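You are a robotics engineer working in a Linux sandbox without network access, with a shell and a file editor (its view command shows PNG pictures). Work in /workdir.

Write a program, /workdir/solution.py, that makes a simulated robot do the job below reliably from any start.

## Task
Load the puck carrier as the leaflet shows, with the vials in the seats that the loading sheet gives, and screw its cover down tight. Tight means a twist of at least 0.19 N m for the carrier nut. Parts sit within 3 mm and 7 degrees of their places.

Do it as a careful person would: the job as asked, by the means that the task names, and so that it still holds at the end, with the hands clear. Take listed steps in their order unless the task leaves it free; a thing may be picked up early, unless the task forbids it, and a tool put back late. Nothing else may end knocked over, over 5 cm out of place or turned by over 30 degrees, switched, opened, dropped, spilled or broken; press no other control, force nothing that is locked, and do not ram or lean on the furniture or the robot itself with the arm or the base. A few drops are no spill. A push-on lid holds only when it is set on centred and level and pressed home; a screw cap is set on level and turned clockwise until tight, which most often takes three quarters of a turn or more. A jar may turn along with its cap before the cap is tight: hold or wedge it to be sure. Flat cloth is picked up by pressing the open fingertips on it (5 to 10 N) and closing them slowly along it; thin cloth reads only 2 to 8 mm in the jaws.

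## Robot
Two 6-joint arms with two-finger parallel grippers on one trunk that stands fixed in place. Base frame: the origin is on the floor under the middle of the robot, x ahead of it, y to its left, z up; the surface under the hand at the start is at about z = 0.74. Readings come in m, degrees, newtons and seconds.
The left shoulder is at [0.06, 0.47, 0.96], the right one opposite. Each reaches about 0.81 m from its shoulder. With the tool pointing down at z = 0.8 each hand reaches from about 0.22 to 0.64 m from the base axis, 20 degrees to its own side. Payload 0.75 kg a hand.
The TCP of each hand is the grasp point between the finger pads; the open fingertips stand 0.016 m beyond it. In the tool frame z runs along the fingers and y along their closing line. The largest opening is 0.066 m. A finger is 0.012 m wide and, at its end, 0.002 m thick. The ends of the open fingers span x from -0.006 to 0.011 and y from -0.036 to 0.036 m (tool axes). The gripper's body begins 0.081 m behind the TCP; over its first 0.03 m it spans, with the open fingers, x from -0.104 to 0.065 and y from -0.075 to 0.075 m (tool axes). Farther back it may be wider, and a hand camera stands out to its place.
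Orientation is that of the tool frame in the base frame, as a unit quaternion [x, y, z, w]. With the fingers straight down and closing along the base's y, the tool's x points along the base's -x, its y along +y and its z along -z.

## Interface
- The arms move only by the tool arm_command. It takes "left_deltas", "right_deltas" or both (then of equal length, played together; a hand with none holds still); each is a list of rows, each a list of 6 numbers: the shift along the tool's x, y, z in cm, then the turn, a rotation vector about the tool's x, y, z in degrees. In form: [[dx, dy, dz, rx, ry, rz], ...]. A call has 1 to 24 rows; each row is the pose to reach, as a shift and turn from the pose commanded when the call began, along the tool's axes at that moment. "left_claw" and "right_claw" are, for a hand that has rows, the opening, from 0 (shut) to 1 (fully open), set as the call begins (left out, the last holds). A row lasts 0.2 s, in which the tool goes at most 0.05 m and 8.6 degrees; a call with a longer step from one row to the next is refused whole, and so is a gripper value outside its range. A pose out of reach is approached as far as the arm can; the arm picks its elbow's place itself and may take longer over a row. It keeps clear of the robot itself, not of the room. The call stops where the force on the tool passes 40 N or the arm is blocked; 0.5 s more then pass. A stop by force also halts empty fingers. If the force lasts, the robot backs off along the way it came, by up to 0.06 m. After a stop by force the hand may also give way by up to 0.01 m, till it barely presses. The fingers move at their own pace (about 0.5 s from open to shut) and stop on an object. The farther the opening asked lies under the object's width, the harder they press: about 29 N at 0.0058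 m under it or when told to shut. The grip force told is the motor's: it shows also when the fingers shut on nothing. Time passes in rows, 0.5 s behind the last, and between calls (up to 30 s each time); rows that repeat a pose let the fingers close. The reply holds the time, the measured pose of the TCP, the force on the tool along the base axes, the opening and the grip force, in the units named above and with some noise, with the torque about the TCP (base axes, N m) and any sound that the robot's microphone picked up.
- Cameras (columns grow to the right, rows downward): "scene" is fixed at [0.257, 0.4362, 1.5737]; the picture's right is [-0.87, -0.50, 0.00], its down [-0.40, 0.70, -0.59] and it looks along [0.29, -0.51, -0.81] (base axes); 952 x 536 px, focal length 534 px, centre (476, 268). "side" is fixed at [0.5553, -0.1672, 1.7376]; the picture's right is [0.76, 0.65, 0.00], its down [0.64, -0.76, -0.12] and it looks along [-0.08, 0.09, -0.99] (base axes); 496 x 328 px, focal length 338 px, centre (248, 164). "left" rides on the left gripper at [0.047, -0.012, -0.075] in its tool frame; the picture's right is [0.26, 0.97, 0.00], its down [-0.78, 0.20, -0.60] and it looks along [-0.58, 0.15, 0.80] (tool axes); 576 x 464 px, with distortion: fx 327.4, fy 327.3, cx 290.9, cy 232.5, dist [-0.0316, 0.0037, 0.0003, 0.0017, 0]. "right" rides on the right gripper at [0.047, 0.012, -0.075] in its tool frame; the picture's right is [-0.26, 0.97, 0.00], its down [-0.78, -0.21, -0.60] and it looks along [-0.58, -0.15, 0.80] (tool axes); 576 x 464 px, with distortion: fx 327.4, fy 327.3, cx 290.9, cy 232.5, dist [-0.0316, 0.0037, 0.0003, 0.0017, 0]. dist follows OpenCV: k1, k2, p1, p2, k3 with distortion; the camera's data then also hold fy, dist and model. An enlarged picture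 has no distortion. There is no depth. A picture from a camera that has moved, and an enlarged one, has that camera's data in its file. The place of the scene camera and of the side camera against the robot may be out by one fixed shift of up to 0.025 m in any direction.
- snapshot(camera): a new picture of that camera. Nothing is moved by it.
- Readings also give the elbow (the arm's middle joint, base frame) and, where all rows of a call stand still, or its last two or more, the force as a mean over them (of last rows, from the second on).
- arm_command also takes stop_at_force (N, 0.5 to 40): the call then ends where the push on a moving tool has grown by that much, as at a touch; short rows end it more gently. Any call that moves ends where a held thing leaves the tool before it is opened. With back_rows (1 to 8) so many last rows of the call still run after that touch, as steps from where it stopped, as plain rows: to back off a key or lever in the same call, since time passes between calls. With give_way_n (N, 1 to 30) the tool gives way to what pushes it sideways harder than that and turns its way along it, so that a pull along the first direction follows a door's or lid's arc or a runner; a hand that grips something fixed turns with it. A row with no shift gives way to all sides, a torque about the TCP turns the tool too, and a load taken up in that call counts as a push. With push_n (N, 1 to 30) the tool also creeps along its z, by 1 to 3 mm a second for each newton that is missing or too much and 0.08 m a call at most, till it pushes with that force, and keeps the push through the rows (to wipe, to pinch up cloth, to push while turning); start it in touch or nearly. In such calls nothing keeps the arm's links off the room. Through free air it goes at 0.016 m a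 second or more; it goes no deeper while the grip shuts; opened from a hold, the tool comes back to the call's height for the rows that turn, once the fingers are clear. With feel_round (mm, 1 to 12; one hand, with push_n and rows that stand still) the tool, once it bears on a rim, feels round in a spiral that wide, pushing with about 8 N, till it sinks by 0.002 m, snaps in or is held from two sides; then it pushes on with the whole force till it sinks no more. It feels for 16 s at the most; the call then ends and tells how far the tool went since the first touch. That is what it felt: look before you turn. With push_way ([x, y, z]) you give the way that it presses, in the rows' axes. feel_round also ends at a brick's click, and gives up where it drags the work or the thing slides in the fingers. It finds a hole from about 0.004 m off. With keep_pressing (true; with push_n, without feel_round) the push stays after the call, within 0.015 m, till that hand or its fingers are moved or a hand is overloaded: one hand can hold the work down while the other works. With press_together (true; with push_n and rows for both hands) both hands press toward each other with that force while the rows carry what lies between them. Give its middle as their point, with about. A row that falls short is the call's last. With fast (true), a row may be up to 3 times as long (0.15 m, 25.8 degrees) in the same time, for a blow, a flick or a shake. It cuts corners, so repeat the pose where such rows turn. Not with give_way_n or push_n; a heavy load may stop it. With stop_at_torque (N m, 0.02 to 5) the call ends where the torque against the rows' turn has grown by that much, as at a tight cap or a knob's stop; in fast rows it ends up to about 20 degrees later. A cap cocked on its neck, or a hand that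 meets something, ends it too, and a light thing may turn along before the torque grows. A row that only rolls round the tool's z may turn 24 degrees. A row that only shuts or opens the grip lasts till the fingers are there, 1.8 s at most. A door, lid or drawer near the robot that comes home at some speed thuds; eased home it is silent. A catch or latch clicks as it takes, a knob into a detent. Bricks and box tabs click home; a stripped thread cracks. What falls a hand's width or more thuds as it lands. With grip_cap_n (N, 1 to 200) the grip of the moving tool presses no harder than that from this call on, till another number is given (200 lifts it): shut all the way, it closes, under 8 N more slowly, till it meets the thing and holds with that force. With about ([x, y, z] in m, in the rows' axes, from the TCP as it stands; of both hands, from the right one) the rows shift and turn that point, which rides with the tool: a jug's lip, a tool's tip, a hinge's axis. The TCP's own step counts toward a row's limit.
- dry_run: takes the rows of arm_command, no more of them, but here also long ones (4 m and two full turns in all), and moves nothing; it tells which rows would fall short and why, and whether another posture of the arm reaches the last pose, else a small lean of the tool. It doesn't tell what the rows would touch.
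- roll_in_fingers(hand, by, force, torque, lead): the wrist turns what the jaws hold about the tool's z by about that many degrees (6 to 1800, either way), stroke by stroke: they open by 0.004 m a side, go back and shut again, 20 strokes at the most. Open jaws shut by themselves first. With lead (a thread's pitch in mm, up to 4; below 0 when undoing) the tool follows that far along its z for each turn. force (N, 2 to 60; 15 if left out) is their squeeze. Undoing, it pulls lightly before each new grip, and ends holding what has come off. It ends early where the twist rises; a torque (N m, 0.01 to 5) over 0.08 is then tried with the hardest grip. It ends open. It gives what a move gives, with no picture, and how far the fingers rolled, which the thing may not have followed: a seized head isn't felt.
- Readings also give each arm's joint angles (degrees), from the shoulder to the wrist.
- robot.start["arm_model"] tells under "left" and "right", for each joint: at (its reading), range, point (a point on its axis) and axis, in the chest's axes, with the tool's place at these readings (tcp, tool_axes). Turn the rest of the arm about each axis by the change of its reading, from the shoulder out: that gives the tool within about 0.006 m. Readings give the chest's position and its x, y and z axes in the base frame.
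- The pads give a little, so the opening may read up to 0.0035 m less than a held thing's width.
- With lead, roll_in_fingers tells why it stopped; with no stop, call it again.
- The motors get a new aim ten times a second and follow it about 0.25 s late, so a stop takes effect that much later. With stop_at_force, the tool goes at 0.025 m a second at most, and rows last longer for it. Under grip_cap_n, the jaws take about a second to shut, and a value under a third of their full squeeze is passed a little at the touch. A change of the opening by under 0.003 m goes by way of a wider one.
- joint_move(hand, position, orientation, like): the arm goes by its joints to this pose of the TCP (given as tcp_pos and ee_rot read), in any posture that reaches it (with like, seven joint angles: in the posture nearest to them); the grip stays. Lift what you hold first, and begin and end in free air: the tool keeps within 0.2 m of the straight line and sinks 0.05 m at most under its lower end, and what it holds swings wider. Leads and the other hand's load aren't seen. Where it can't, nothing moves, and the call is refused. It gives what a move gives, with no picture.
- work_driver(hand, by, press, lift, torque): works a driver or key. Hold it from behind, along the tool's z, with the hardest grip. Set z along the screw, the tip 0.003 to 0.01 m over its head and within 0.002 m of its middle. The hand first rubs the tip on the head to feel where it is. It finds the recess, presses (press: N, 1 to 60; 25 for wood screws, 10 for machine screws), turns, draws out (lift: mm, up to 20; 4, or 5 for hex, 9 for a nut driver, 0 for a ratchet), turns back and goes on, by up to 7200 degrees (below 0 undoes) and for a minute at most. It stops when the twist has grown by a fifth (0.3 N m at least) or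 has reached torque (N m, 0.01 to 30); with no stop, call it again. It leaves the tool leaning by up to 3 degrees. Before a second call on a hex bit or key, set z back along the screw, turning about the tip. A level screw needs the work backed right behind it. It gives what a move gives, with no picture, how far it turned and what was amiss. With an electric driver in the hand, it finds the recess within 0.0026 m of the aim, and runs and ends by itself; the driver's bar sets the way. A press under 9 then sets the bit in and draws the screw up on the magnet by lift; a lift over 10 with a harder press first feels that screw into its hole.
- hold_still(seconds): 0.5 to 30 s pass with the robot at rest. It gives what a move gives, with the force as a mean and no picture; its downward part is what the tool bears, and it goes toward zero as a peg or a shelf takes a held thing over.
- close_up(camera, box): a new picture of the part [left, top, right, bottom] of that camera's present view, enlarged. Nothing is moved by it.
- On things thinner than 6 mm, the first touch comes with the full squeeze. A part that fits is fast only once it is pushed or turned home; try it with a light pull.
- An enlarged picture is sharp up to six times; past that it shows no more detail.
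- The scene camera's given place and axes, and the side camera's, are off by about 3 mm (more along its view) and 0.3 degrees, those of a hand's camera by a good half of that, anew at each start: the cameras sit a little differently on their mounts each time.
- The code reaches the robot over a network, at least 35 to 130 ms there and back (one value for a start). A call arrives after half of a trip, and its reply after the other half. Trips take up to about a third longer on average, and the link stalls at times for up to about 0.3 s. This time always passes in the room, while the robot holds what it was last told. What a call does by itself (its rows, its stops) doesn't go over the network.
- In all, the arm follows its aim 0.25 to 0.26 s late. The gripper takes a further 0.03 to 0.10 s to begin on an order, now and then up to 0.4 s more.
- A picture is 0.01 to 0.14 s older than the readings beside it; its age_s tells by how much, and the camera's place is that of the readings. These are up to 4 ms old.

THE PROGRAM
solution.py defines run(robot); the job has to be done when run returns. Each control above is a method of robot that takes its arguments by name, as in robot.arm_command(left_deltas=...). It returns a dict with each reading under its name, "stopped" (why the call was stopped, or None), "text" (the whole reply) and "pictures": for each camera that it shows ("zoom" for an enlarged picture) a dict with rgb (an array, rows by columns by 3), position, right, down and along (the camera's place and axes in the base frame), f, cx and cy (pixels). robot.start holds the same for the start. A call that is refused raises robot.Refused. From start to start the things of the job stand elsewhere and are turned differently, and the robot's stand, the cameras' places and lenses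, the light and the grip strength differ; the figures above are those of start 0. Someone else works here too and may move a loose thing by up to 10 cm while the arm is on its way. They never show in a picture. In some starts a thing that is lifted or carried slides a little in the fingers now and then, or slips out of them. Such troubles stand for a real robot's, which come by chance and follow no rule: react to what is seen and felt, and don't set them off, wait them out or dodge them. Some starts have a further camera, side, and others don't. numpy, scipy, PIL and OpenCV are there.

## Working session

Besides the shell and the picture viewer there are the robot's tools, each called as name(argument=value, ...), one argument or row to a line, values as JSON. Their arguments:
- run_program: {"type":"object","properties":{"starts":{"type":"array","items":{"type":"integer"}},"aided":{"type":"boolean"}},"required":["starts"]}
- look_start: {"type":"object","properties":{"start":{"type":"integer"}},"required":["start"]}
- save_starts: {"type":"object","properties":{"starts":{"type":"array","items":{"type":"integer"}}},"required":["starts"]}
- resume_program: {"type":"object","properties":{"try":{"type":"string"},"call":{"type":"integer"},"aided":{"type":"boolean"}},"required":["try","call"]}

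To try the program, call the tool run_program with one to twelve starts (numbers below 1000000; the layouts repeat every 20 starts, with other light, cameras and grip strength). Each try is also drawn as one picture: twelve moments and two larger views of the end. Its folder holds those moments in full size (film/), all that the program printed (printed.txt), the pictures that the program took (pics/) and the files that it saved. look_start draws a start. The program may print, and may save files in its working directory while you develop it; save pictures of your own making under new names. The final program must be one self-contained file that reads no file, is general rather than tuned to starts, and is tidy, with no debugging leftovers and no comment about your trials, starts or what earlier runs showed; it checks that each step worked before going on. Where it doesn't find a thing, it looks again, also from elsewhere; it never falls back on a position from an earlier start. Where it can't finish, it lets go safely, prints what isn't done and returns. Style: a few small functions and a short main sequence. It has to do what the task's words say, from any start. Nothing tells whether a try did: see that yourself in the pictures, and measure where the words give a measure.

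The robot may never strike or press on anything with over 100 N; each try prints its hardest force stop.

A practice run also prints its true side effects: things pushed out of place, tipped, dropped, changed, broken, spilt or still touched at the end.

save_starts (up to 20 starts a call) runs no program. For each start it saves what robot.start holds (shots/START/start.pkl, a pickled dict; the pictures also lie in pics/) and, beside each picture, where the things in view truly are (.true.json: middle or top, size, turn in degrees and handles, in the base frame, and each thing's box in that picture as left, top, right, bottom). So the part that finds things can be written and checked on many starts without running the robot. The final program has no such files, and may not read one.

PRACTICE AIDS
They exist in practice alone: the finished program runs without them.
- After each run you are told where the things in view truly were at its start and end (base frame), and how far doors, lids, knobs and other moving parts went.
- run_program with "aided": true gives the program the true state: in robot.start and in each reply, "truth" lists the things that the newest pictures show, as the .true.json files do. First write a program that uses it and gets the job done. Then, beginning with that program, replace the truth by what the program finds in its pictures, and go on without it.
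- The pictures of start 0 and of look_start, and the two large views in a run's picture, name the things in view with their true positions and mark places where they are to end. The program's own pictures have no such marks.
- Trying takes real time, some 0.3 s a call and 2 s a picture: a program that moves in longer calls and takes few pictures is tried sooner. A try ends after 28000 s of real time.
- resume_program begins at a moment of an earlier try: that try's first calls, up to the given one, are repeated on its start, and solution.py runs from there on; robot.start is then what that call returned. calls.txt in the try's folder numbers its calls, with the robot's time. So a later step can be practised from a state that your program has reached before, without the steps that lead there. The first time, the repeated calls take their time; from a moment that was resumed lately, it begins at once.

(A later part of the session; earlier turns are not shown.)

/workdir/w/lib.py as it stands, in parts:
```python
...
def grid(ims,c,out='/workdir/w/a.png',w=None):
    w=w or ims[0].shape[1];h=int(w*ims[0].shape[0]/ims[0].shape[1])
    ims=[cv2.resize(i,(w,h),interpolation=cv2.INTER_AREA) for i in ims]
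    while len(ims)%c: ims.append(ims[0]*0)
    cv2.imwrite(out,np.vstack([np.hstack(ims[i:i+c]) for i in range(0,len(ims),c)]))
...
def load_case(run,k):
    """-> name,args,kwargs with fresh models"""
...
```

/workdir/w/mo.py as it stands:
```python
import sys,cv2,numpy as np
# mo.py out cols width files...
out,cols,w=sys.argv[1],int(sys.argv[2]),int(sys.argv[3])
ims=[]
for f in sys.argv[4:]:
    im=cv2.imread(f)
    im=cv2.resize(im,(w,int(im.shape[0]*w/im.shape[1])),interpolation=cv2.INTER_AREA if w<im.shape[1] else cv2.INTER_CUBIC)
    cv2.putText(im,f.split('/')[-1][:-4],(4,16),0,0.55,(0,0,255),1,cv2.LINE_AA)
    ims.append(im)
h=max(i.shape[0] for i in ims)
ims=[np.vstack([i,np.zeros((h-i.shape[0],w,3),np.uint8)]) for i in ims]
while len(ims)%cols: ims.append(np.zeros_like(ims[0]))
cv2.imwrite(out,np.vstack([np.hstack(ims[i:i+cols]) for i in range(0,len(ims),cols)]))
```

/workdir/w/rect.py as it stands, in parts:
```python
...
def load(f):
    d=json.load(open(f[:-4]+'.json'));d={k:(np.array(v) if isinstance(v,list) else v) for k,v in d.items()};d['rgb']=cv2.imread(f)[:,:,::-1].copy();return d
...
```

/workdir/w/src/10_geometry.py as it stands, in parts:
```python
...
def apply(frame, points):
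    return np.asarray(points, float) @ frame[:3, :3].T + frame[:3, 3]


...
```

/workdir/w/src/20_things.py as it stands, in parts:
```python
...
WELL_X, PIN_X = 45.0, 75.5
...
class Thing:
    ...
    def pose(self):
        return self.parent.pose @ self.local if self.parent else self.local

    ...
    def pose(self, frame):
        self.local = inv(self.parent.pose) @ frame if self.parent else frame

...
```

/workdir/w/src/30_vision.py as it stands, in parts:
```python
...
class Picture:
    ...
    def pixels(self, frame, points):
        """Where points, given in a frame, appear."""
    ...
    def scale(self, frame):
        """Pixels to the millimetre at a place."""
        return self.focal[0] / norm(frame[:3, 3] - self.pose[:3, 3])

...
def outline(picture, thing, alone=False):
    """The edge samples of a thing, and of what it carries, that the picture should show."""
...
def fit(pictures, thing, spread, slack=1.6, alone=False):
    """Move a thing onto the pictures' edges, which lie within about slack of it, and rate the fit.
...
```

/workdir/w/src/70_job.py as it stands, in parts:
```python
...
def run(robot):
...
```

run_program(
  starts=[1,2,3,4],
)

```text
start 1: the program ran to its end; ended at 219 s after 161 calls; force stops 0; side effects: puck cover is still touched; picture: runs/012_start1/film.png
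truly, at the start (base frame, m): puck carrier middle [0.538, -0.048, 0.779], turned -91.0 degrees; orange vial puck middle [0.475, 0.179, 0.763], turned 92.0 degrees; teal vial puck middle [0.459, 0.298, 0.763], turned -76.0 degrees; red sample vial middle [0.596, -0.269, 0.763], turned 91.0 degrees; yellow sample vial middle [0.545, -0.194, 0.763], turned 91.0 degrees; blue sample vial middle [0.548, -0.346, 0.763], turned 91.0 degrees; green sample vial middle [0.595, -0.193, 0.763], turned 91.0 degrees; black sample vial middle [0.546, -0.27, 0.763], turned 91.0 degrees; green sample vial middle [0.547, -0.308, 0.763], turned 91.0 degrees; blue sample vial middle [0.598, -0.345, 0.763], turned 91.0 degrees; red sample vial middle [0.546, -0.232, 0.763], turned 91.0 degrees; yellow sample vial middle [0.597, -0.307, 0.763], turned 91.0 degrees; carrier cover middle [0.594, 0.255, 0.763], turned -82.0 degrees; carrier nut middle [0.521, 0.246, 0.76], turned 98.0 degrees; vial board middle [0.511, -0.271, 0.746], turned -89.0 degrees; puck board middle [0.526, 0.246, 0.75], turned -82.0 degrees
truly, at the end (base frame, m): puck carrier middle [0.316, 0.016, 0.779], turned -67.0 degrees; orange vial puck middle [0.475, 0.179, 0.763], turned 92.0 degrees; teal vial puck middle [0.459, 0.298, 0.763], turned -76.0 degrees; red sample vial middle [0.596, -0.269, 0.763], turned 91.0 degrees; yellow sample vial middle [0.545, -0.194, 0.763], turned 91.0 degrees; blue sample vial middle [0.548, -0.346, 0.763], turned 91.0 degrees; green sample vial middle [0.595, -0.193, 0.763], turned 91.0 degrees; black sample vial middle [0.546, -0.27, 0.763], turned 91.0 degrees; green sample vial middle [0.547, -0.308, 0.763], turned 91.0 degrees; blue sample vial middle [0.598, -0.345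, 0.763], turned 91.0 degrees; red sample vial middle [0.546, -0.232, 0.763], turned 91.0 degrees; yellow sample vial middle [0.597, -0.307, 0.763], turned 91.0 degrees; carrier cover middle [0.319, 0.009, 0.829], turned -67.0 degrees; carrier nut middle [0.521, 0.246, 0.76], turned 98.0 degrees; puck board middle [0.526, 0.246, 0.75], turned -82.0 degrees; vial board middle [0.511, -0.271, 0.746], turned -89.0 degrees
TROUBLE the cover does not go in

start 2: the program ran to its end; ended at 297 s after 157 calls; force stops 0; side effects: none; picture: runs/012_start2/film.png
truly, at the start (base frame, m): puck carrier middle [0.534, -0.035, 0.779], turned -110.0 degrees; orange vial puck middle [0.486, 0.158, 0.763], turned 99.0 degrees; teal vial puck middle [0.455, 0.274, 0.763], turned -69.0 degrees; red sample vial middle [0.635, -0.286, 0.763], turned 87.0 degrees; yellow sample vial middle [0.589, -0.208, 0.763], turned 87.0 degrees; blue sample vial middle [0.581, -0.36, 0.763], turned 87.0 degrees; green sample vial middle [0.639, -0.211, 0.763], turned 87.0 degrees; black sample vial middle [0.585, -0.284, 0.763], turned 87.0 degrees; green sample vial middle [0.583, -0.322, 0.763], turned 87.0 degrees; blue sample vial middle [0.631, -0.362, 0.763], turned 87.0 degrees; red sample vial middle [0.587, -0.246, 0.763], turned 87.0 degrees; yellow sample vial middle [0.633, -0.324, 0.763], turned 87.0 degrees; carrier cover middle [0.595, 0.249, 0.763], turned -75.0 degrees; carrier nut middle [0.524, 0.23, 0.76], turned 105.0 degrees; vial board middle [0.55, -0.282, 0.746], turned -93.0 degrees; purple sample vial middle [0.637, -0.248, 0.763], turned 87.0 degrees
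truly, at the end (base frame, m): puck carrier middle [0.315, 0.026, 0.779], turned -86.0 degrees; orange vial puck middle [0.486, 0.158, 0.763], turned 99.0 degrees; teal vial puck middle [0.455, 0.274, 0.763], turned -69.0 degrees; red sample vial middle [0.635, -0.286, 0.763], turned 87.0 degrees; yellow sample vial middle [0.589, -0.208, 0.763], turned 87.0 degrees; blue sample vial middle [0.581, -0.36, 0.763], turned 87.0 degrees; green sample vial middle [0.639, -0.211, 0.763], turned 87.0 degrees; black sample vial middle [0.585, -0.284, 0.763], turned 87.0 degrees; green sample vial middle [0.583, -0.322, 0.763], turned 87.0 degrees; blue sample vial middle [0.631, -0.362, 0.763], turned 87.0 degrees; red sample vial middle [0.587, -0.246, 0.763], turned 87.0 degrees; yellow sample vial middle [0.633, -0.324, 0.763], turned 87.0 degrees; carrier cover middle [0.315, 0.026, 0.803], turned -86.0 degrees; carrier nut middle [0.315, 0.026, 0.819], turned -71.0 degrees; puck board middle [0.529, 0.231, 0.75], turned -75.0 degrees; vial board middle [0.55, -0.282, 0.746], turned -93.0 degrees
360 [ 2.6 -0.6  6.  -0.1 -1.4  2.5] [-0.7  0.5 23.4] 45.7
1440 [ 5.   9.6 -3.8 -0.7 -0.8 48.8] [-1.7  7.7 12.5] 1.1

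start 3: the program ran to its end; ended at 127 s after 75 calls; force stops 0; side effects: puck cover is still touched; picture: runs/012_start3/film.png
truly, at the start (base frame, m): puck carrier middle [0.528, -0.046, 0.779], turned -99.0 degrees; orange vial puck middle [0.483, 0.165, 0.763], turned 81.0 degrees; teal vial puck middle [0.489, 0.285, 0.763], turned -87.0 degrees; red sample vial middle [0.625, -0.276, 0.763], turned 93.0 degrees; yellow sample vial middle [0.57, -0.203, 0.763], turned 93.0 degrees; blue sample vial middle [0.579, -0.355, 0.763], turned 93.0 degrees; green sample vial middle [0.62, -0.2, 0.763], turned 93.0 degrees; black sample vial middle [0.575, -0.279, 0.763], turned 93.0 degrees; green sample vial middle [0.577, -0.317, 0.763], turned 93.0 degrees; blue sample vial middle [0.629, -0.352, 0.763], turned 93.0 degrees; red sample vial middle [0.572, -0.241, 0.763], turned 93.0 degrees; yellow sample vial middle [0.627, -0.314, 0.763], turned 93.0 degrees; carrier cover middle [0.614, 0.219, 0.763], turned -93.0 degrees; carrier nut middle [0.541, 0.223, 0.76], turned 87.0 degrees; vial board middle [0.54, -0.281, 0.746], turned -87.0 degrees; puck board middle [0.546, 0.222, 0.75], turned -93.0 degrees
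truly, at the end (base frame, m): puck carrier middle [0.326, 0.021, 0.779], turned -93.0 degrees; orange vial puck middle [0.483, 0.165, 0.763], turned 81.0 degrees; teal vial puck middle [0.489, 0.285, 0.763], turned -87.0 degrees; red sample vial middle [0.625, -0.276, 0.763], turned 93.0 degrees; yellow sample vial middle [0.57, -0.203, 0.763], turned 93.0 degrees; blue sample vial middle [0.579, -0.355, 0.763], turned 93.0 degrees; green sample vial middle [0.62, -0.2, 0.763], turned 93.0 degrees; black sample vial middle [0.575, -0.279, 0.763], turned 93.0 degrees; green sample vial middle [0.577, -0.317, 0.763], turned 93.0 degrees; blue sample vial middle [0.629, -0.352, 0.763], turned 93.0 degrees; red sample vial middle [0.572, -0.241, 0.763], turned 93.0 degrees; yellow sample vial middle [0.627, -0.314, 0.763], turned 93.0 degrees; carrier cover middle [0.616, 0.22, 0.871], turned -94.0 degrees; carrier nut middle [0.541, 0.223, 0.76], turned 87.0 degrees; puck board middle [0.546, 0.222, 0.75], turned -93.0 degrees; carrier leaflet middle [0.787, -0.026, 0.873], turned -91.0 degrees
TROUBLE the cover is not to be seen over its place

start 4: the program ran to its end; ended at 165 s after 97 calls; force stops 0; side effects: puck cover is still touched; puck cover does not stay where it was left; picture: runs/012_start4/film.png
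truly, at the start (base frame, m): puck carrier middle [0.524, -0.047, 0.779], turned -95.0 degrees; orange vial puck middle [0.473, 0.163, 0.763], turned 80.0 degrees; teal vial puck middle [0.483, 0.283, 0.763], turned -88.0 degrees; red sample vial middle [0.607, -0.27, 0.763], turned 89.0 degrees; yellow sample vial middle [0.558, -0.194, 0.763], turned 89.0 degrees; blue sample vial middle [0.557, -0.346, 0.763], turned 89.0 degrees; green sample vial middle [0.608, -0.194, 0.763], turned 89.0 degrees; black sample vial middle [0.557, -0.27, 0.763], turned 89.0 degrees; green sample vial middle [0.557, -0.308, 0.763], turned 89.0 degrees; blue sample vial middle [0.607, -0.346, 0.763], turned 89.0 degrees; red sample vial middle [0.558, -0.232, 0.763], turned 89.0 degrees; yellow sample vial middle [0.607, -0.308, 0.763], turned 89.0 degrees; carrier cover middle [0.605, 0.213, 0.763], turned -94.0 degrees; carrier nut middle [0.533, 0.219, 0.76], turned 86.0 degrees; vial board middle [0.522, -0.269, 0.746], turned -91.0 degrees; purple sample vial middle [0.608, -0.232, 0.763], turned 89.0 degrees
truly, at the end (base frame, m): puck carrier middle [0.32, -0.017, 0.779], turned -153.0 degrees; orange vial puck middle [0.473, 0.163, 0.763], turned 80.0 degrees; teal vial puck middle [0.483, 0.283, 0.763], turned -88.0 degrees; red sample vial middle [0.607, -0.27, 0.763], turned 89.0 degrees; yellow sample vial middle [0.558, -0.194, 0.763], turned 89.0 degrees; blue sample vial middle [0.557, -0.346, 0.763], turned 89.0 degrees; green sample vial middle [0.608, -0.194, 0.763], turned 89.0 degrees; black sample vial middle [0.557, -0.27, 0.763], turned 89.0 degrees; green sample vial middle [0.557, -0.308, 0.763], turned 89.0 degrees; blue sample vial middle [0.607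, -0.346, 0.763], turned 89.0 degrees; red sample vial middle [0.558, -0.232, 0.763], turned 89.0 degrees; yellow sample vial middle [0.607, -0.308, 0.763], turned 89.0 degrees; carrier cover middle [0.294, -0.03, 0.832], turned -152.0 degrees; carrier nut middle [0.533, 0.219, 0.76], turned 86.0 degrees; puck board middle [0.538, 0.218, 0.75], turned -94.0 degrees; vial board middle [0.522, -0.269, 0.746], turned -91.0 degrees
TROUBLE the cover is not to be seen over its place
```

```bash
cd /workdir && cat > w/lg.sh <<'EOF'
#!/bin/bash
# lg.sh run t0 t1 [pattern]
awk -v a=$2 -v b=${3:-99999} '$1>=a && $1<=b' /workdir/runs/$1/log.txt | grep -v " settle \| push \| -> \[\| sight \| -> True\| take_hold \| let_go \| approach " | grep -E "${4:-.}" | sed 's/  */ /g; s/ [0-9.]*s$//; s/-0\.0/0/g; s/\.0\b//g' | cut -c1-${W:-150}
EOF
chmod +x w/lg.sh; W=900 w/lg.sh 012_start2 195; echo; w/lg.sh 012_start3 105; echo; w/lg.sh 012_start4 150
```

```text
 216.7 TEXT roll_in_fingers None ['fingers rolled: 360', 'strokes: 4']
 216.7 locate c90 P43 carrier (45, 12) r=0.61 [328.2 14.9 735.1 -109.5 0.8] d [5.9 9.7 -7.7 -0.9 0.1 -4.2]
 216.7 fit c91 (P43) carrier r=0.71 d [0.1 0 0.1 0.2 0 0]
 216.7 locate c92 P43 nut (30, 10) r=0.70 [319.3 21.6 814.5 -105 1.2] d [-0.6 -1.4 3.9 0.5 -1.8 0]
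 216.7 fit c93 (P43) nut r=0.70 d [0.6 -0.1 0.3 0.2 -0.2 0]
 286.2 TEXT roll_in_fingers the grip shut on nothing ['fingers rolled: 470', 'strokes: 4', 'stopped: the grip shut on nothing']
 286.2 locate c94 P44 carrier (45, 12) r=0.37 [322.3 13.6 733.6 -91.4 1.5] d [8.8 4.3 -9.2 -0.5 -1.3 14]
 286.2 fit c95 (P44) carrier r=0.71 d [-0.8 -0.2 0.7 -0.1 1.1 0.6]
 286.2 locate c96 P44 nut (30, 10) r=0.15 [328 15.7 805 -58.8 1.7] d [2.8 -2 1 0.8 0 0]
 286.2 fit c97 (P44) nut r=0.15 d [0.1 0 0 0.6 0 0]
 286.2 -> False
 286.2 leave left nut carrier [0 0 66 -2.2 0]
 288.5 claw call#151 50.3 -> 50.2 0.2
 290.7 steer [0 0 45] left [-2.1 -1.7 0.3] F [-0.1 0.6 -2.5] w 49.9
 291.7 claw call#153 66 -> 65.8 0.2
 291.7 locate c98 P45 carrier (20, 6) r=0.07 [313.7 24.9 742.9 -101.4 1.9] d [0.2 -6.9 0 -1.8 0.9 4]
 291.7 fit c99 (P46) nut r=0.56 d [1.7 -2.1 -2.5 5 0.9 0]
 291.7 move left [328.3 23.8 885 120.7 176.6] [279.2 259.3 935 136.1 165]
 294.9 move right [279.2 -259.3 935 -136.1 165]
 296.8 cpu 45.853960678

 106.9 claw call#60 66 -> 65.6 0
 106.9 find left cover
 106.9 move left [561 244.4 917 155.8 175]
 110.1 locate c25 P19 cover (40, 12) r=0.50 [611.8 221.3 756.7 87.6 0.2] d [1.4 4 -2.3 0.1 0.1 -0.1]
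 110.1 move left [612.3 223.6 885 87.6 160] [612.3 223.6 798.7 87.6 160]
 114.9 locate c26 P20 cover (20, 6) r=0.49 [611.7 218.6 756.6 -93.1 0.6] d [3.1 -0.4 -0.2 -0.6 -0.2 -0.7]
 115.9 claw call#65 66 -> 65.6 0.1
 115.9 move left [612.3 220.7 793.5 86.9 160]
 117.4 steer [4.2 -2.8 -3] left [1.3 0.2 0.8] F [-5.4 1 0.7] w 65.6
 118.3 steer [1.3 0.2 -7.2] left [-0.7 1 -1.1] F [-5.8 1.5 0.9] w 65.6
 119.3 steer [-0.7 1 -1.1] left [0 -0.4 0.5] F [1.4 -0.9 -0.8] w 65.6
 120.8 claw call#70 0 -> 55.4 33.2
 123.4 steer [0 0 40] left [-2.1 -0.3 4.6] F [2.6 -1.7 -2.9] w 55.4
 123.4 put_in left cover carrier [0 0 58 0 0] (19.00,12.00)
 123.4 move right [241 -133.6 932.7 -118.3 142]
 125.4 move left [614.5 222.1 885 87 160.6] [326.7 28.6 885 86.3 160.3] [326.7 28.6 850.1 86.3 160.3]
 126.7 TEXT arm_command None ['left hand out of reach, approached as far as the arm can: row 4 (row 4: the arm is stretched; short by 0.021 m and 0 de
 126.7 line_up left cover carrier [0 0 58 0 0] 22.00 False
 126.7 locate c27 P21 carrier (20, 6) r=0.00 [326.6 25.4 739.4 -93.7 0] d [0 0 0 0 0 0]
 126.7 locate c28 P22 carrier (45, 12) r=0.74 [321.2 21.8 727.8 -88.3 1.6] d [4 -5.2 -11.5 1.2 -1.1 5.5]
 126.7 fit c29 (P22) carrier r=0.74 d [0 0 0 0 0 0]
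 126.7 locate c30 P22 cover (30, 10) r=0.00 [613 219.6 862.9 -93.5 0.1] d [0 0 0 0 0 0]
 126.7 fit c31 (P22) cover r=0.00 d [0 0 0 0 0 0]
 126.7 -> False
 126.7 !! Trouble('the cover is not to be seen over its place')
 126.7 cpu 41.708484133

 150 steer [-1.1 0 -0.3] left [1.8 -0.6 1.9] F [3.7 -1.1 -0.3] w 65.8
 150.8 steer [1.8 -0.6 1.9] left [1.2 -0.2 -0.4] F [-4.8 2.1 1] w 65.8
 151.7 steer [1.2 -0.2 -0.4] left [-0.4 0.2 0.3] F [-5.8 0.9 1.4] w 65.8
 153.2 claw call#92 0 -> 55.1 26.9
 156.1 steer [0 0 40] left [2 -0.9 8.3] F [-0.1 0.4 -2.1] w 55.1
 156.1 put_in left cover carrier [0 0 58 0 0] (19.00,12.00)
 156.1 move right [317.5 -12.3 885 -162.2 170.6] [228.7 -169.4 935.5 -119.3 142]
 158.9 move left [606.9 242.5 885 92.1 160.5] [318.7 -11.6 885 34.4 160.2] [318.7 -11.6 852.6 34.4 160.2]
 164 line_up left cover carrier [0 0 58 0 0] 22.00 False
 164 locate c34 P28 carrier (20, 6) r=0.50 [323.1 -11.6 738.3 -147.4 0.2] d [-5.1 3.2 -3.9 -0.1 -0.1 -1.3]
 164 fit c35 (P28) carrier r=0.50 d [0 0 0 0 0 0]
 164 locate c36 P28 cover (5, 0) r=0.30 [316.6 -6.7 839.6 -147.2 5.9] d [2.5 -6.4 0.8 0.2 2.1 -1.6]
 164 locate c37 P29 carrier (45, 12) r=0.63 [309.6 -4.4 745.9 -145.9 3.9] d [7.7 -13.6 7.6 2.6 2.8 1.4]
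 164 fit c38 (P29) carrier r=0.64 d [0 0 0 0 0 0]
 164 fit c39 (P28,P29) cover r=0.19 d [0.5 0.4 -0.3 -1.5 -0.5 -0.3]
 164 -> False
 164 !! Trouble('the cover is not to be seen over its place')
 164 cpu 45.593614948
```

```bash
cd /workdir && W=200 w/lg.sh 012_start2 165 200; ls runs/012_start2/film; grep -n roll runs/012_start2/calls.txt | cut -c1-400; python3 w/mo.py w/a.png 3 576 runs/012_start2/ov/{041,042,043,044,046}.jpg runs/012_start4/ov/029.jpg; python3 - <<'EOF'
import pickle
for n,k,r in pickle.load(open('/workdir/runs/012_start2/calls.pkl','rb')):
    if n=='roll_in_fingers': print(r['text'][:900])
EOF
```

```text
 167 steer [0 0 40] left [2.6 -2 6.2] F [-1.3 -0.3 -2.9] w 23.5
 167 move right [235.5 -136.3 942.4 -117.7 142]
 167.8 move left [519.4 230.9 885 152.7 178.4] [319.8 23.9 885 72.3 179.1] [319.8 23.9 859.2 72.3 179.1]
 172.4 line_up left nut carrier [0 0 66 -2.2 0] 15 False
 172.4 locate c72 P37 carrier (20, 6) r=0.51 [316.7 27.6 741.9 -105.6 2.7] d [-3.1 -3.9 0.9 -2.5 1 0]
 172.4 fit c73 (P37) carrier r=0.52 d [0 -0.1 0.1 0.1 -0.1 0.1]
 172.4 locate c74 P37 nut (5, 0) r=0.52 [327.3 19.7 840.1 -108.1 5.3] d [1.8 0.3 -1.3 1.4 0.9 0]
 172.4 locate c75 P38 carrier (45, 12) r=0.63 [332.5 17.4 741.9 -109.7 0.9] d [3.4 12.8 0.2 -0.7 0.8 -4.3]
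 172.4 fit c76 (P38) carrier r=0.69 d [0.1 0 0 0.2 0 0]
 172.4 fit c77 (P37,P38) nut r=0.59 d [0.9 0.2 -1.5 -1.3 0.4 0]
 172.4 move left [321.7 27.8 847.6 72.4 177.8]
 176 steer [-3.4 -4.8 0] left [1 0.3 0.5] F [-2.7 4.1 0] w 23.3
 176.8 steer [1 0.3 0] left [0.2 0.4 -0.6] F [-3.3 3.1 -0.3] w 23.3
 177.5 steer [0.2 0.4 0] left [0 0 -0.3] F [-2.5 3.1 -0.3] w 23.3
 177.5 locate c78 P39 carrier (20, 6) r=0.50 [321.1 24.4 742.7 -105.5 0.9] d [-0.3 0 1.1 -0.2 0.9 0]
 177.5 fit c79 (P39) carrier r=0.49 d [0 0 0.1 0 0 0]
 177.5 locate c80 P39 nut (5, 0) r=0.52 [321 24.3 823.6 -107.1 2.3] d [-0.4 0 0.9 1.8 -1 0]
 177.5 locate c81 P40 carrier (45, 12) r=0.62 [331.5 16.7 740 -109.7 0.8] d [3.2 11.9 -2.8 -0.7 0.5 -4.2]
 177.5 fit c82 (P40) carrier r=0.69 d [0.1 0 0 0.2 0 0]
 177.5 fit c83 (P39,P40) nut r=0.51 d [-0.8 0.7 0.5 -1 2.1 0]
 180.2 steer [-1.1 -2 -0.3] left [-1.3 0.4 -0.5] F [-2.1 3.7 -0.4] w 23.3
 181 steer [-1.3 0.4 -0.5] left [-0.3 0.9 -0.5] F [2.6 -2.7 -1] w 23.3
 181.7 steer [-0.3 0.9 -0.5] left [0 0.6 -0.5] F [1 -2.1 -0.2] w 23.3
 182.5 steer [0 0.6 -0.5] left [0 0.5 -0.5] F [1 -1.5 0] w 23.3
 183.3 steer [0 0.5 -0.5] left [-0.5 0.9 0] F [0.1 -2.1 0.4] w 23.3
 184.1 steer [-0.5 0.9 0] left [0.1 -0.2 0.6] F [1.8 -3.6 -1.3] w 23.3
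 184.1 lower left nut [320.8 22.9 808.8 -107.7 0] 2
 185.7 steer [0.1 -0.2 -12.4] left [-0.6 -1.3 -3.5] F [0.9 1.8 9.9] w 23.7
 186.4 -> 5.52
 186.4 locate c84 P41 carrier (20, 6) r=0.50 [320.7 22.7 742.7 -105.4 0.3] d [0.2 -0.1 -0.2 0.2 -0.3 0.1]
 186.4 fit c85 (P41) carrier r=0.50 d [0 0 0.2 0.1 -0.1 0]
 186.4 locate c86 P41 nut (5, 0) r=0.50 [320.4 24.7 814.5 -106.9 2.7] d [0 -0.9 0.2 -1.4 2 0]
 186.4 locate c87 P42 carrier (45, 12) r=0.60 [330.2 15.8 738 -109.6 0.8] d [4.6 11.4 -4.8 -0.9 0.4 -4.3]
 186.4 fit c88 (P42) carrier r=0.70 d [0.1 0 0 0.2 0 0.1]
 186.4 fit c89 (P41,P42) nut r=0.59 d [1 0.4 -0.2 0.3 -3 0]
00_0s.png
01_22s.png
02_35s.png
03_53s.png
04_72s.png
05_86s.png
06_104s.png
07_116s.png
08_137s.png
09_164s.png
10_186s.png
11_297s.png
147:147 216.7 s roll_in_fingers
149:149 286.2 s roll_in_fingers
clock: 216.7
left_tcp_pos: [0.321, 0.0239, 0.8322]
left_ee_rot: [0.793, 0.609, -0.003, 0.003]
left_wrist_force: [-0.9, 2.4, -0.2]
left_mean force: [-0.96, 2.11, -0.15]
left_moment: [0.01, 0.02, -0.03]
left_gripper_width: 0.038
left_gripper_force: 0.1
left_joint angles: [59.5, 40.3, 0.0, 72.9, 0.4, 66.4, -45.7]
left_elbow: [0.1835, 0.2645, 1.1488]
right_tcp_pos: [0.2369, -0.1304, 0.9518]
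right_ee_rot: [-0.49, 0.804, 0.196, 0.274]
right_wrist_force: [-0.1, -0.5, 0.0]
right_mean force: [0.13, 0.49, -0.11]
right_moment: [0.04, 0.04, 0.03]
right_gripper_width: 0.0655
right_gripper_force: 0.0
right_joint angles: [60.3, -10.7, 0.0, 132.8, 13.0, 19.2, -13.3]
right_elbow: [0.0614, -0.4675, 1.2645]
chest position: [-0.0001, 0.0, 0.9599]
chest axes: [[1.0, 0.0, 0.0], [0.0, 1.0, 0.0], [0.0, 0.0, 1.0]]
fingers rolled: 360.0
strokes: 4
clock: 286.2
left_tcp_pos: [0.3282, 0.0227, 0.8213]
left_ee_rot: [0.49, 0.872, -0.015, -0.002]
left_wrist_force: [2.2, -2.4, 0.0]
left_mean force: [2.49, -2.36, -0.21]
left_moment: [-0.08, 0.04, -0.03]
left_gripper_width: 0.0433
left_gripper_force: 12.7
left_joint angles: [58.4, 42.1, 0.0, 71.9, 1.8, 65.5, -1.1]
left_elbow: [0.189, 0.2594, 1.1456]
right_tcp_pos: [0.2373, -0.1306, 0.9526]
right_ee_rot: [-0.49, 0.804, 0.196, 0.275]
right_wrist_force: [0.9, 0.1, -0.1]
right_mean force: [-0.13, 0.17, -0.05]
right_moment: [-0.01, 0.02, 0.02]
right_gripper_width: 0.0655
right_gripper_force: 0.1
right_joint angles: [60.2, -10.8, 0.0, 132.8, 13.0, 19.2, -13.4]
right_elbow: [0.0621, -0.4703, 1.2638]
chest position: [-0.0, 0.0, 0.9599]
chest axes: [[1.0, 0.0, -0.0001], [0.0, 1.0, 0.0], [0.0001, 0.0, 1.0]]
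fingers rolled: 470.0
strokes: 4
stopped: the grip shut on nothing
```

View /workdir/w/a.png

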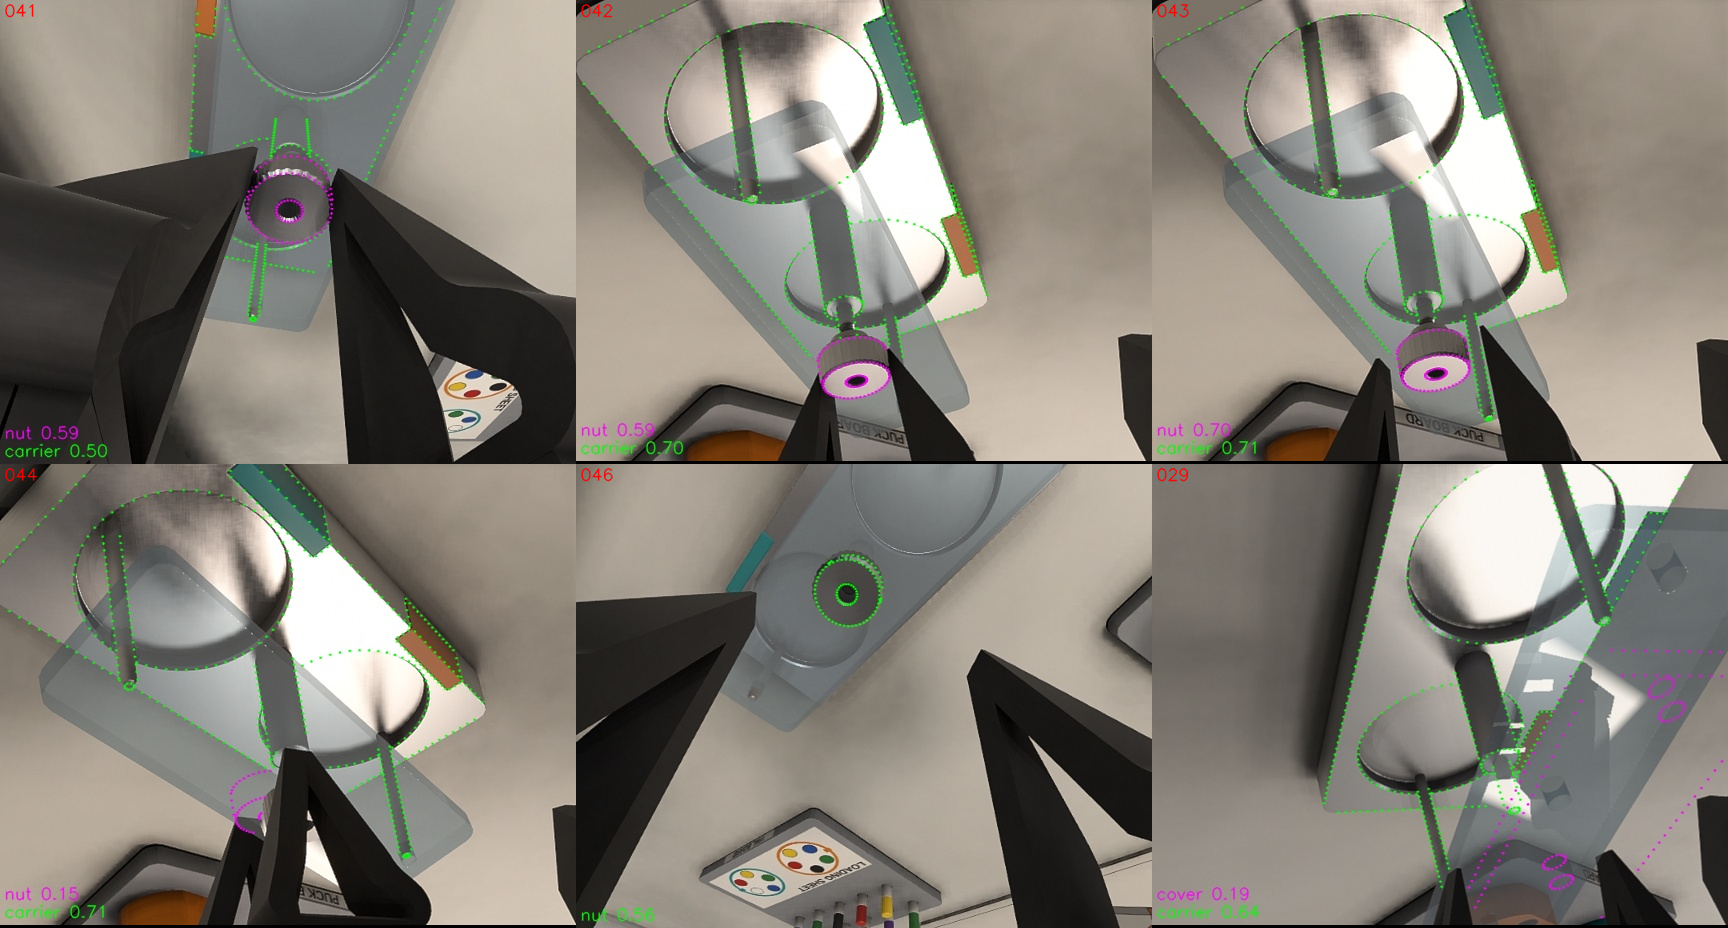

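```bash
cd /workdir && w/lg.sh 012_start4 0 149 "cover|carrier \(25"; for s in 1 2 3; do w/lg.sh 012_start$s 0 149 "carrier \(25"; done; echo; w/lg.sh 012_start1 128 175 "steer|cover|->|move"; python3 w/mo.py w/a.png 3 576 runs/012_start4/ov/{023,024,025,026,027,028}.jpg
```

```text
 6.8 survey <<run_path>._R object at 0x7fb cover 400
 6.8 locate c13 P7 cover (400, 180) r=0.51 [604.5 233.4 761.1 85.7 0.1] d [104.5 233.4 2.1 0 0.1 85.7]
 57.9 locate c20 P14 carrier (25, 40) r=0.21 [415.5 -34 740.5 -129.6 1] d [-0.6 7.6 0.5 -1 -0.3 -41.1]
 106.7 locate c26 P20 carrier (25, 40) r=0.37 [327.3 26.8 738.9 -153.7 0.8] d [-1.2 1.4 -1.1 0.8 0.2 -13.1]
 132.9 locate c29 P23 carrier (25, 40) r=0.50 [316 -12 742.2 -146 0.6] d [-0.5 0.4 2.2 -0.2 -0.6 6.5]
 132.9 fit_cover left cover carrier
 132.9 pick_up left cover 56
 134.4 find left cover
 137.3 locate c30 P24 cover (40, 12) r=0.51 [613.2 223.7 758.9 91.4 1.2] d [-9 -9.4 -0.1 -0.9 -0.8 5.6]
 142.3 locate c31 P25 cover (20, 6) r=0.33 [603.6 228.3 761.8 -90 1] d [-6.8 -7.1 3.4 -1 0.1 -1.3]
 143.7 locate c32 P26 cover (20, 6) r=0.40 [606 239.3 761.5 -89.6 0.9] d [-11.1 1.6 -0.2 -0.9 0.3 0.4]
 144.8 locate c33 P27 cover (20, 6) r=0.38 [607.8 240.3 764.1 -89.4 0.1] d [-1.1 1.3 2.6 -0.1 0.1 0.2]
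 54.1 locate c19 P13 carrier (25, 40) r=0.63 [428.2 -38 736.8 -104.3 0.4] d [-4.3 2.7 -3.2 -0.4 0.3 -17.3]
 90.9 locate c24 P18 carrier (25, 40) r=0.32 [318.8 16.2 742.7 -67.3 1.4] d [5.7 2.5 2.7 -1.4 0.2 40.8]
 53.3 locate c19 P13 carrier (25, 40) r=0.65 [410.4 -43.1 744.8 -135.3 0.6] d [-1.9 -1.6 4.8 0.1 -0.6 -21.7]
 86.4 locate c22 P16 carrier (25, 40) r=0.53 [319.4 25 741.3 -105.5 0.1] d [3.1 2.3 1.3 -0.1 0 25.7]
 52.9 locate c17 P11 carrier (25, 40) r=0.67 [412.3 -44.6 737.1 -138 0.2] d [-5.4 1.1 -2.9 -0.2 0 -42.7]
 87.8 locate c22 P16 carrier (25, 40) r=0.22 [335.4 22.3 737.3 -105.1 0.9] d [-1.4 11.2 -2.7 -0.9 0 36.3]

 130.4 locate c32 P26 cover (20, 6) r=0.51 [595.1 256 760.8 -81.5 0.3] d [0.6 1.2 1.8 0.1 -0.3 0]
 130.4 move left [594.7 258.2 802.8 98.5 160]
 131.5 locate c33 P27 cover (20, 6) r=0.49 [595.7 256.5 761.5 -81.3 0.2] d [-0.2 0.7 0.6 -0.1 0.2 0.1]
 131.5 move left [595.4 258.4 803.4 98.7 160]
 132.7 locate c34 P28 cover (20, 6) r=0.51 [595.8 256.4 761.1 -81.3 0.1] d [0 0.1 -0.4 0.1 0 0]
 133.9 claw call#77 66 -> 65.7 0.1
 133.9 move left [595.5 258.4 798 98.7 160]
 135.9 steer [-0.3 0.6 -15.6] left [-2 1.1 -5.7] F [1.1 -0.4 0.5] w 65.7
 137.2 steer [-2 1.1 -13.7] left [0.5 -0.4 -0.5] F [0.6 0.4 0.8] w 65.7
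 138.8 claw call#81 0 -> 55.9 22.6
 141.6 steer [0 0 40] left [6.8 -0.6 10.4] F [1.1 -0.8 -2.4] w 55.9
 141.6 put_in left cover carrier [0 0 58 0 0] (19.00,12.00)
 141.6 move right [231.5 -143.9 935.4 -117.7 142]
 143.7 move left [588.5 259.3 885 99.1 160.3] [313.9 18.2 885 113.9 159.2] [313.9 18.2 853 113.9 159.2]
 148.5 line_up left cover carrier [0 0 58 0 0] 22.00 False
 148.5 locate c37 P29 cover (5, 0) r=0.51 [317.6 14.5 837 -64.4 2.6] d [-0.6 -0.1 0.5 -0.3 0.2 0.3]
 148.5 fit c40 (P29,P30) cover r=0.42 d [-0.7 0 -0.6 0.7 -0.3 -0.4]
 148.5 move left [315.5 18.3 838.3 114.8 159.4]
 152.3 steer [0.7 -3.7 1.6] left [0.4 -0.4 -0.1] F [-2 3.5 -0.6] w 55.9
 153.2 steer [0.4 -0.4 -0.1] left [0.5 0.8 0.4] F [-1.4 2.4 -0.3] w 55.9
 154.1 steer [0.5 0.8 0] left [-0.3 -0.2 0.1] F [-1.9 2.4 -0.9] w 55.9
 154.1 locate c43 P31 cover (5, 0) r=0.56 [316.9 17.1 822.2 -64.5 0.7] d [0.4 0 0.4 -0.4 0.1 0.2]
 154.1 fit c46 (P31,P32) cover r=0.45 d [-0.8 0.2 1.3 -1.1 -0.3 0.3]
 154.1 move left [315.1 18.1 837.6 113.7 159.5]
 157.8 steer [-1 1 -1.4] left [-1.2 1.7 -1.8] F [1.3 -3 -1.8] w 55.9
 158.6 steer [-1.2 1.7 -1.8] left [-0.4 0.3 0.6] F [1.8 -2.8 -2.3] w 55.9
 159.4 steer [-0.4 0.3 0] left [0.1 0.7 0.2] F [1.7 -2.4 -2.5] w 55.9
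 160.3 steer [0.1 0.7 0] left [1 0.2 0.8] F [1.3 -3.3 -1.4] w 55.9
 161.4 steer [1 0.2 1.6] left [1 -3.1 2.1] F [0.6 -0.8 -2.7] w 55.9
 162.2 steer [1 -3.1 2.1] left [-1.1 -0.3 -0.2] F [-1.9 1.9 -1.3] w 55.9
 163.1 steer [-1.1 -0.3 -0.2] left [-0.3 0.2 -0.4] F [0.8 -1.9 -2.2] w 55.9
 163.1 locate c49 P33 cover (5, 0) r=0.51 [316.4 17.6 822.7 -64.8 0.5] d [-0.2 -0.2 -1 0.4 0.4 -0.2]
 163.1 fit c52 (P33,P34) cover r=0.57 d [-0.4 0 0 0.2 -0.2 0]
 165.9 steer [-0.3 -0.4 0] left [0.1 0.2 -0.2] F [1.2 0 -2] w 55.9
 165.9 lower left cover [315.8 17.6 801 -64.6 0] 11.00
 167.4 steer [0.1 0.2 -10.9] left [-1.4 4.1 -7.6] F [-0.9 0.3 3.9] w 55.9
 168.2 -> 18.71
 169.1 steer [0 0 4] left [-1.1 1.2 -2.2] F [-1.1 1.5 -1.9] w 55.9
 169.1 line_up left cover carrier [0 0 58 0 0] 22.00 False
 169.1 locate c55 P35 cover (5, 0) r=0.54 [318 12.8 825.8 -65 0.8] d [1.6 0 -0.1 0.2 0.3 0.1]
 169.1 fit c58 (P35,P36) cover r=0.56 d [-0.9 0 0.1 0 -0.2 0]
 171.9 steer [-1.7 3.4 -3.1] left [-1.9 2.9 -1.8] F [1 -4.2 -1.8] w 55.9
 172.8 steer [-1.9 2.9 -1.8] left [0.7 -0.9 1.6] F [1.3 -2.7 -2.7] w 55.9
 173.7 steer [0.7 -0.9 1.6] left [1.5 -2 1.4] F [-1 0.2 -1.6] w 55.9
 174.5 steer [1.5 -2 0] left [-0.2 1.4 -2] F [-0.8 2.5 -0.1] w 55.9
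```

View /workdir/w/a.png

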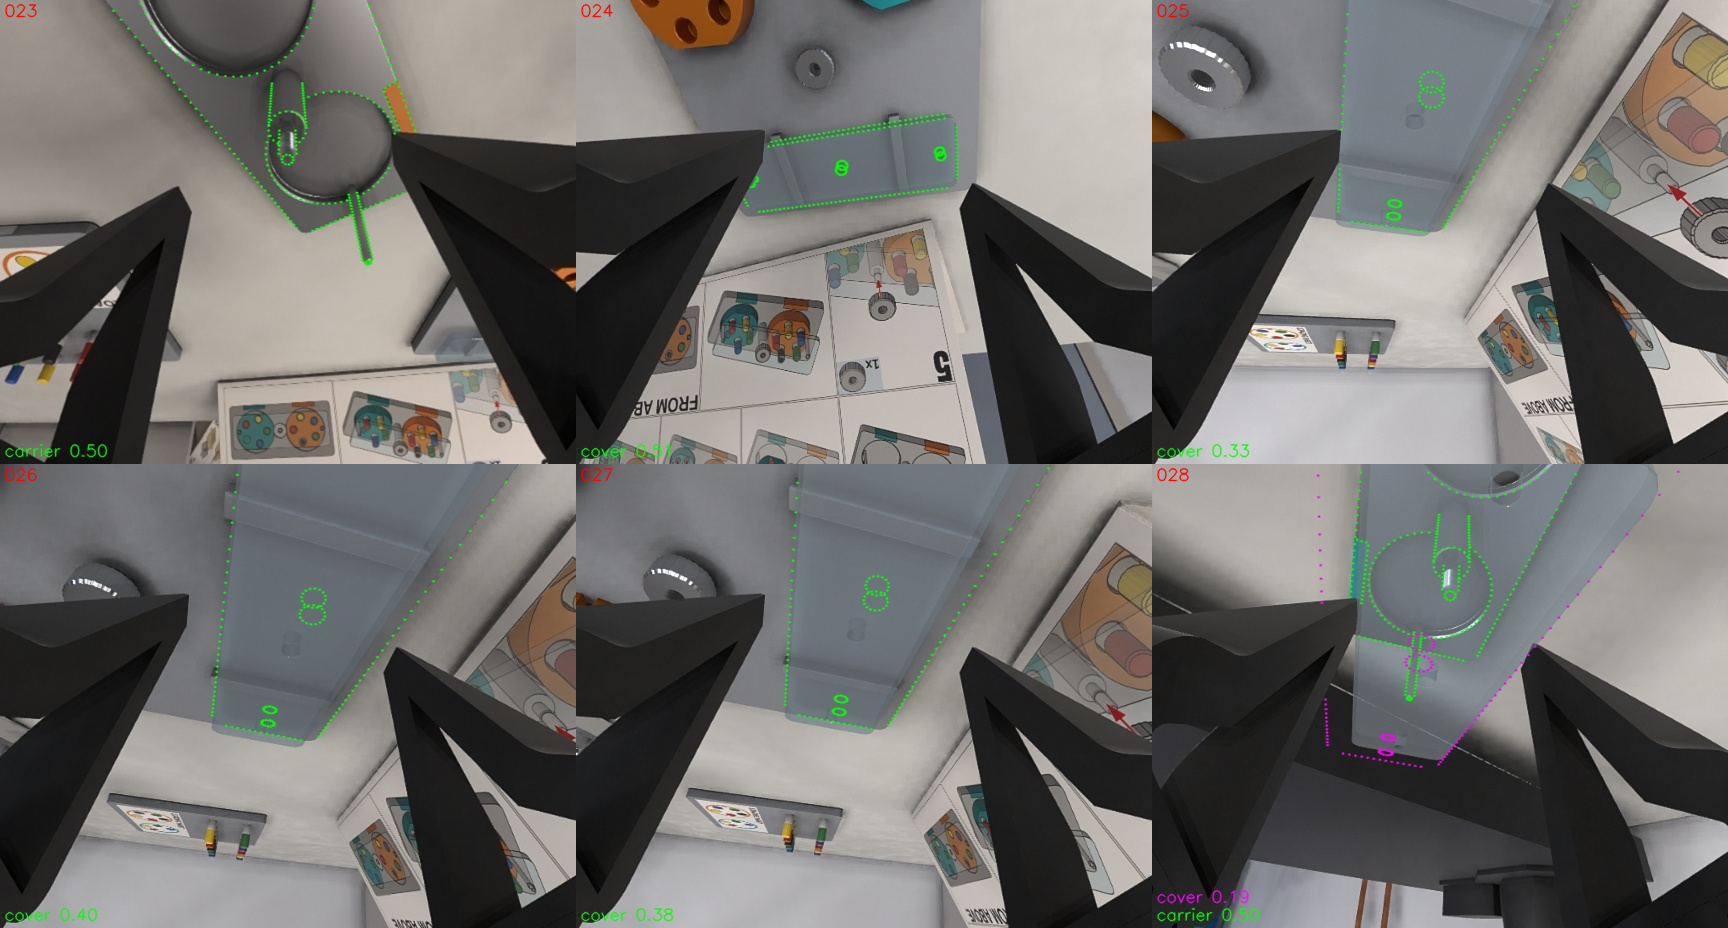

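```bash
cd /workdir && w/lg.sh 012_start1 175 300 | grep -A2 lower; w/lg.sh 012_start2 100 160 | grep -A2 lower
```

```text
 181.3 lower left cover [316.2 17.7 801 -64.7 0] 11.00
 182.8 steer [0.2 0.1 -10.7] left [-1.2 4 -7.7] F [-1.5 2.4 7.8] w 55.9
 183.6 -> 18.57
--
 200.4 lower left cover [316.2 17.4 800.6 -64.5 0] 11.00
 201.8 steer [-0.1 0.3 -11.6] left [-2.7 4.8 -7.9] F [-0.7 1.7 4.6] w 55.9
 202.6 -> 18.93
--
 216 lower left cover [316.9 16.6 801.1 -64.6 0] 11.00
 217.5 steer [0 0.1 -11] left [-2.8 5.4 -8.1] F [-0.9 0.8 4.4] w 55.9
 218.3 -> 19.04
 122.9 lower left cover [319 24.4 799.5 -105.7 0] 11.00
 124.3 steer [0.1 0 -11.9] left [0.4 2.8 -7.4] F [-0.8 1.9 4.9] w 55.8
 125.1 -> 18.02
--
 130.6 lower left cover [318.9 24.2 799.7 -105.7 0] 11.00
 132 steer [0.2 0.4 -11.3] left [-0.2 -0.3 -0.1] F [-0.8 0.4 1.6] w 55.8
 132 -> 11.12
--
 142 lower left cover [318.8 24.5 799.1 -105.6 0] 4.00
 143.5 steer [0 0 -10.5] left [-0.4 0.6 0.7] F [0 -0.8 0.6] w 55.8
 143.5 -> 3.26
 143.5 lower left cover [318.8 24.5 799.1 -105.6 0] -8
 144.9 steer [-0.4 0.6 -11.3] left [-0.5 0.5 -7.7] F [-3.2 7 14] w 55.8
 145.7 -> -0.33
```

```bash
cd /workdir && cat >> w/lib.py <<'EOF'
def crop(p,frame,pt,mm,ths,n=420,gain=1):
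    c=p.pixels(frame,np.array(pt,float));s=n/(mm*p.scale(frame@pose(pt)))
    M=np.array([[s,0,n/2-s*c[0]],[0,s,n/2-s*c[1]]]);im=cv2.warpAffine(np.ascontiguousarray(p.rgb[:,:,::-1]),M,(n,n),flags=cv2.INTER_CUBIC)
    if gain!=1: im=np.clip((im-np.median(im))*gain+128,0,255).astype('u1')
    for t,col in zip(ths,[(0,255,0),(255,0,255),(0,255,255)]):
        for q in p.pixels(t.pose,outline(p,t,True)[:,:3]): cv2.circle(im,tuple(int(v*16) for v in np.clip(M@np.r_[q,1],-99,9999)),14,col,-1,cv2.LINE_AA,4)
    return im
EOF
cat > w/t3.py <<'EOF'
exec(open('/workdir/w/lib.py').read())
ims=[]
for run,k in(('012_start1',52),('012_start1',58),('011_start0',267)):
    n,a,kw=load_case(run,k);ps,t=a[:2];fit(*a)
    c=load_case(run,k-1 if run[2]=='2' else k-2)[1][1]
    p=ps[-1];x=PIN_X if norm(apply(t.pose,(PIN_X,0,0))-p.pose[:3,3])<norm(t.pose[:3,3]-p.pose[:3,3]) else -PIN_X
    ims+=[crop(ps[0],t.pose,(0,0,0),30,[t,c],gain=2.5),crop(ps[0],t.pose,(75,0,0),70,[t,c],gain=2),crop(p,t.pose,(0,0,0),30,[t,c],gain=2.5),crop(p,t.pose,(x,0,0),70,[t,c],gain=2)]
grid(ims,4)
EOF
python3 w/t3.py
```

```text
(no output)
```

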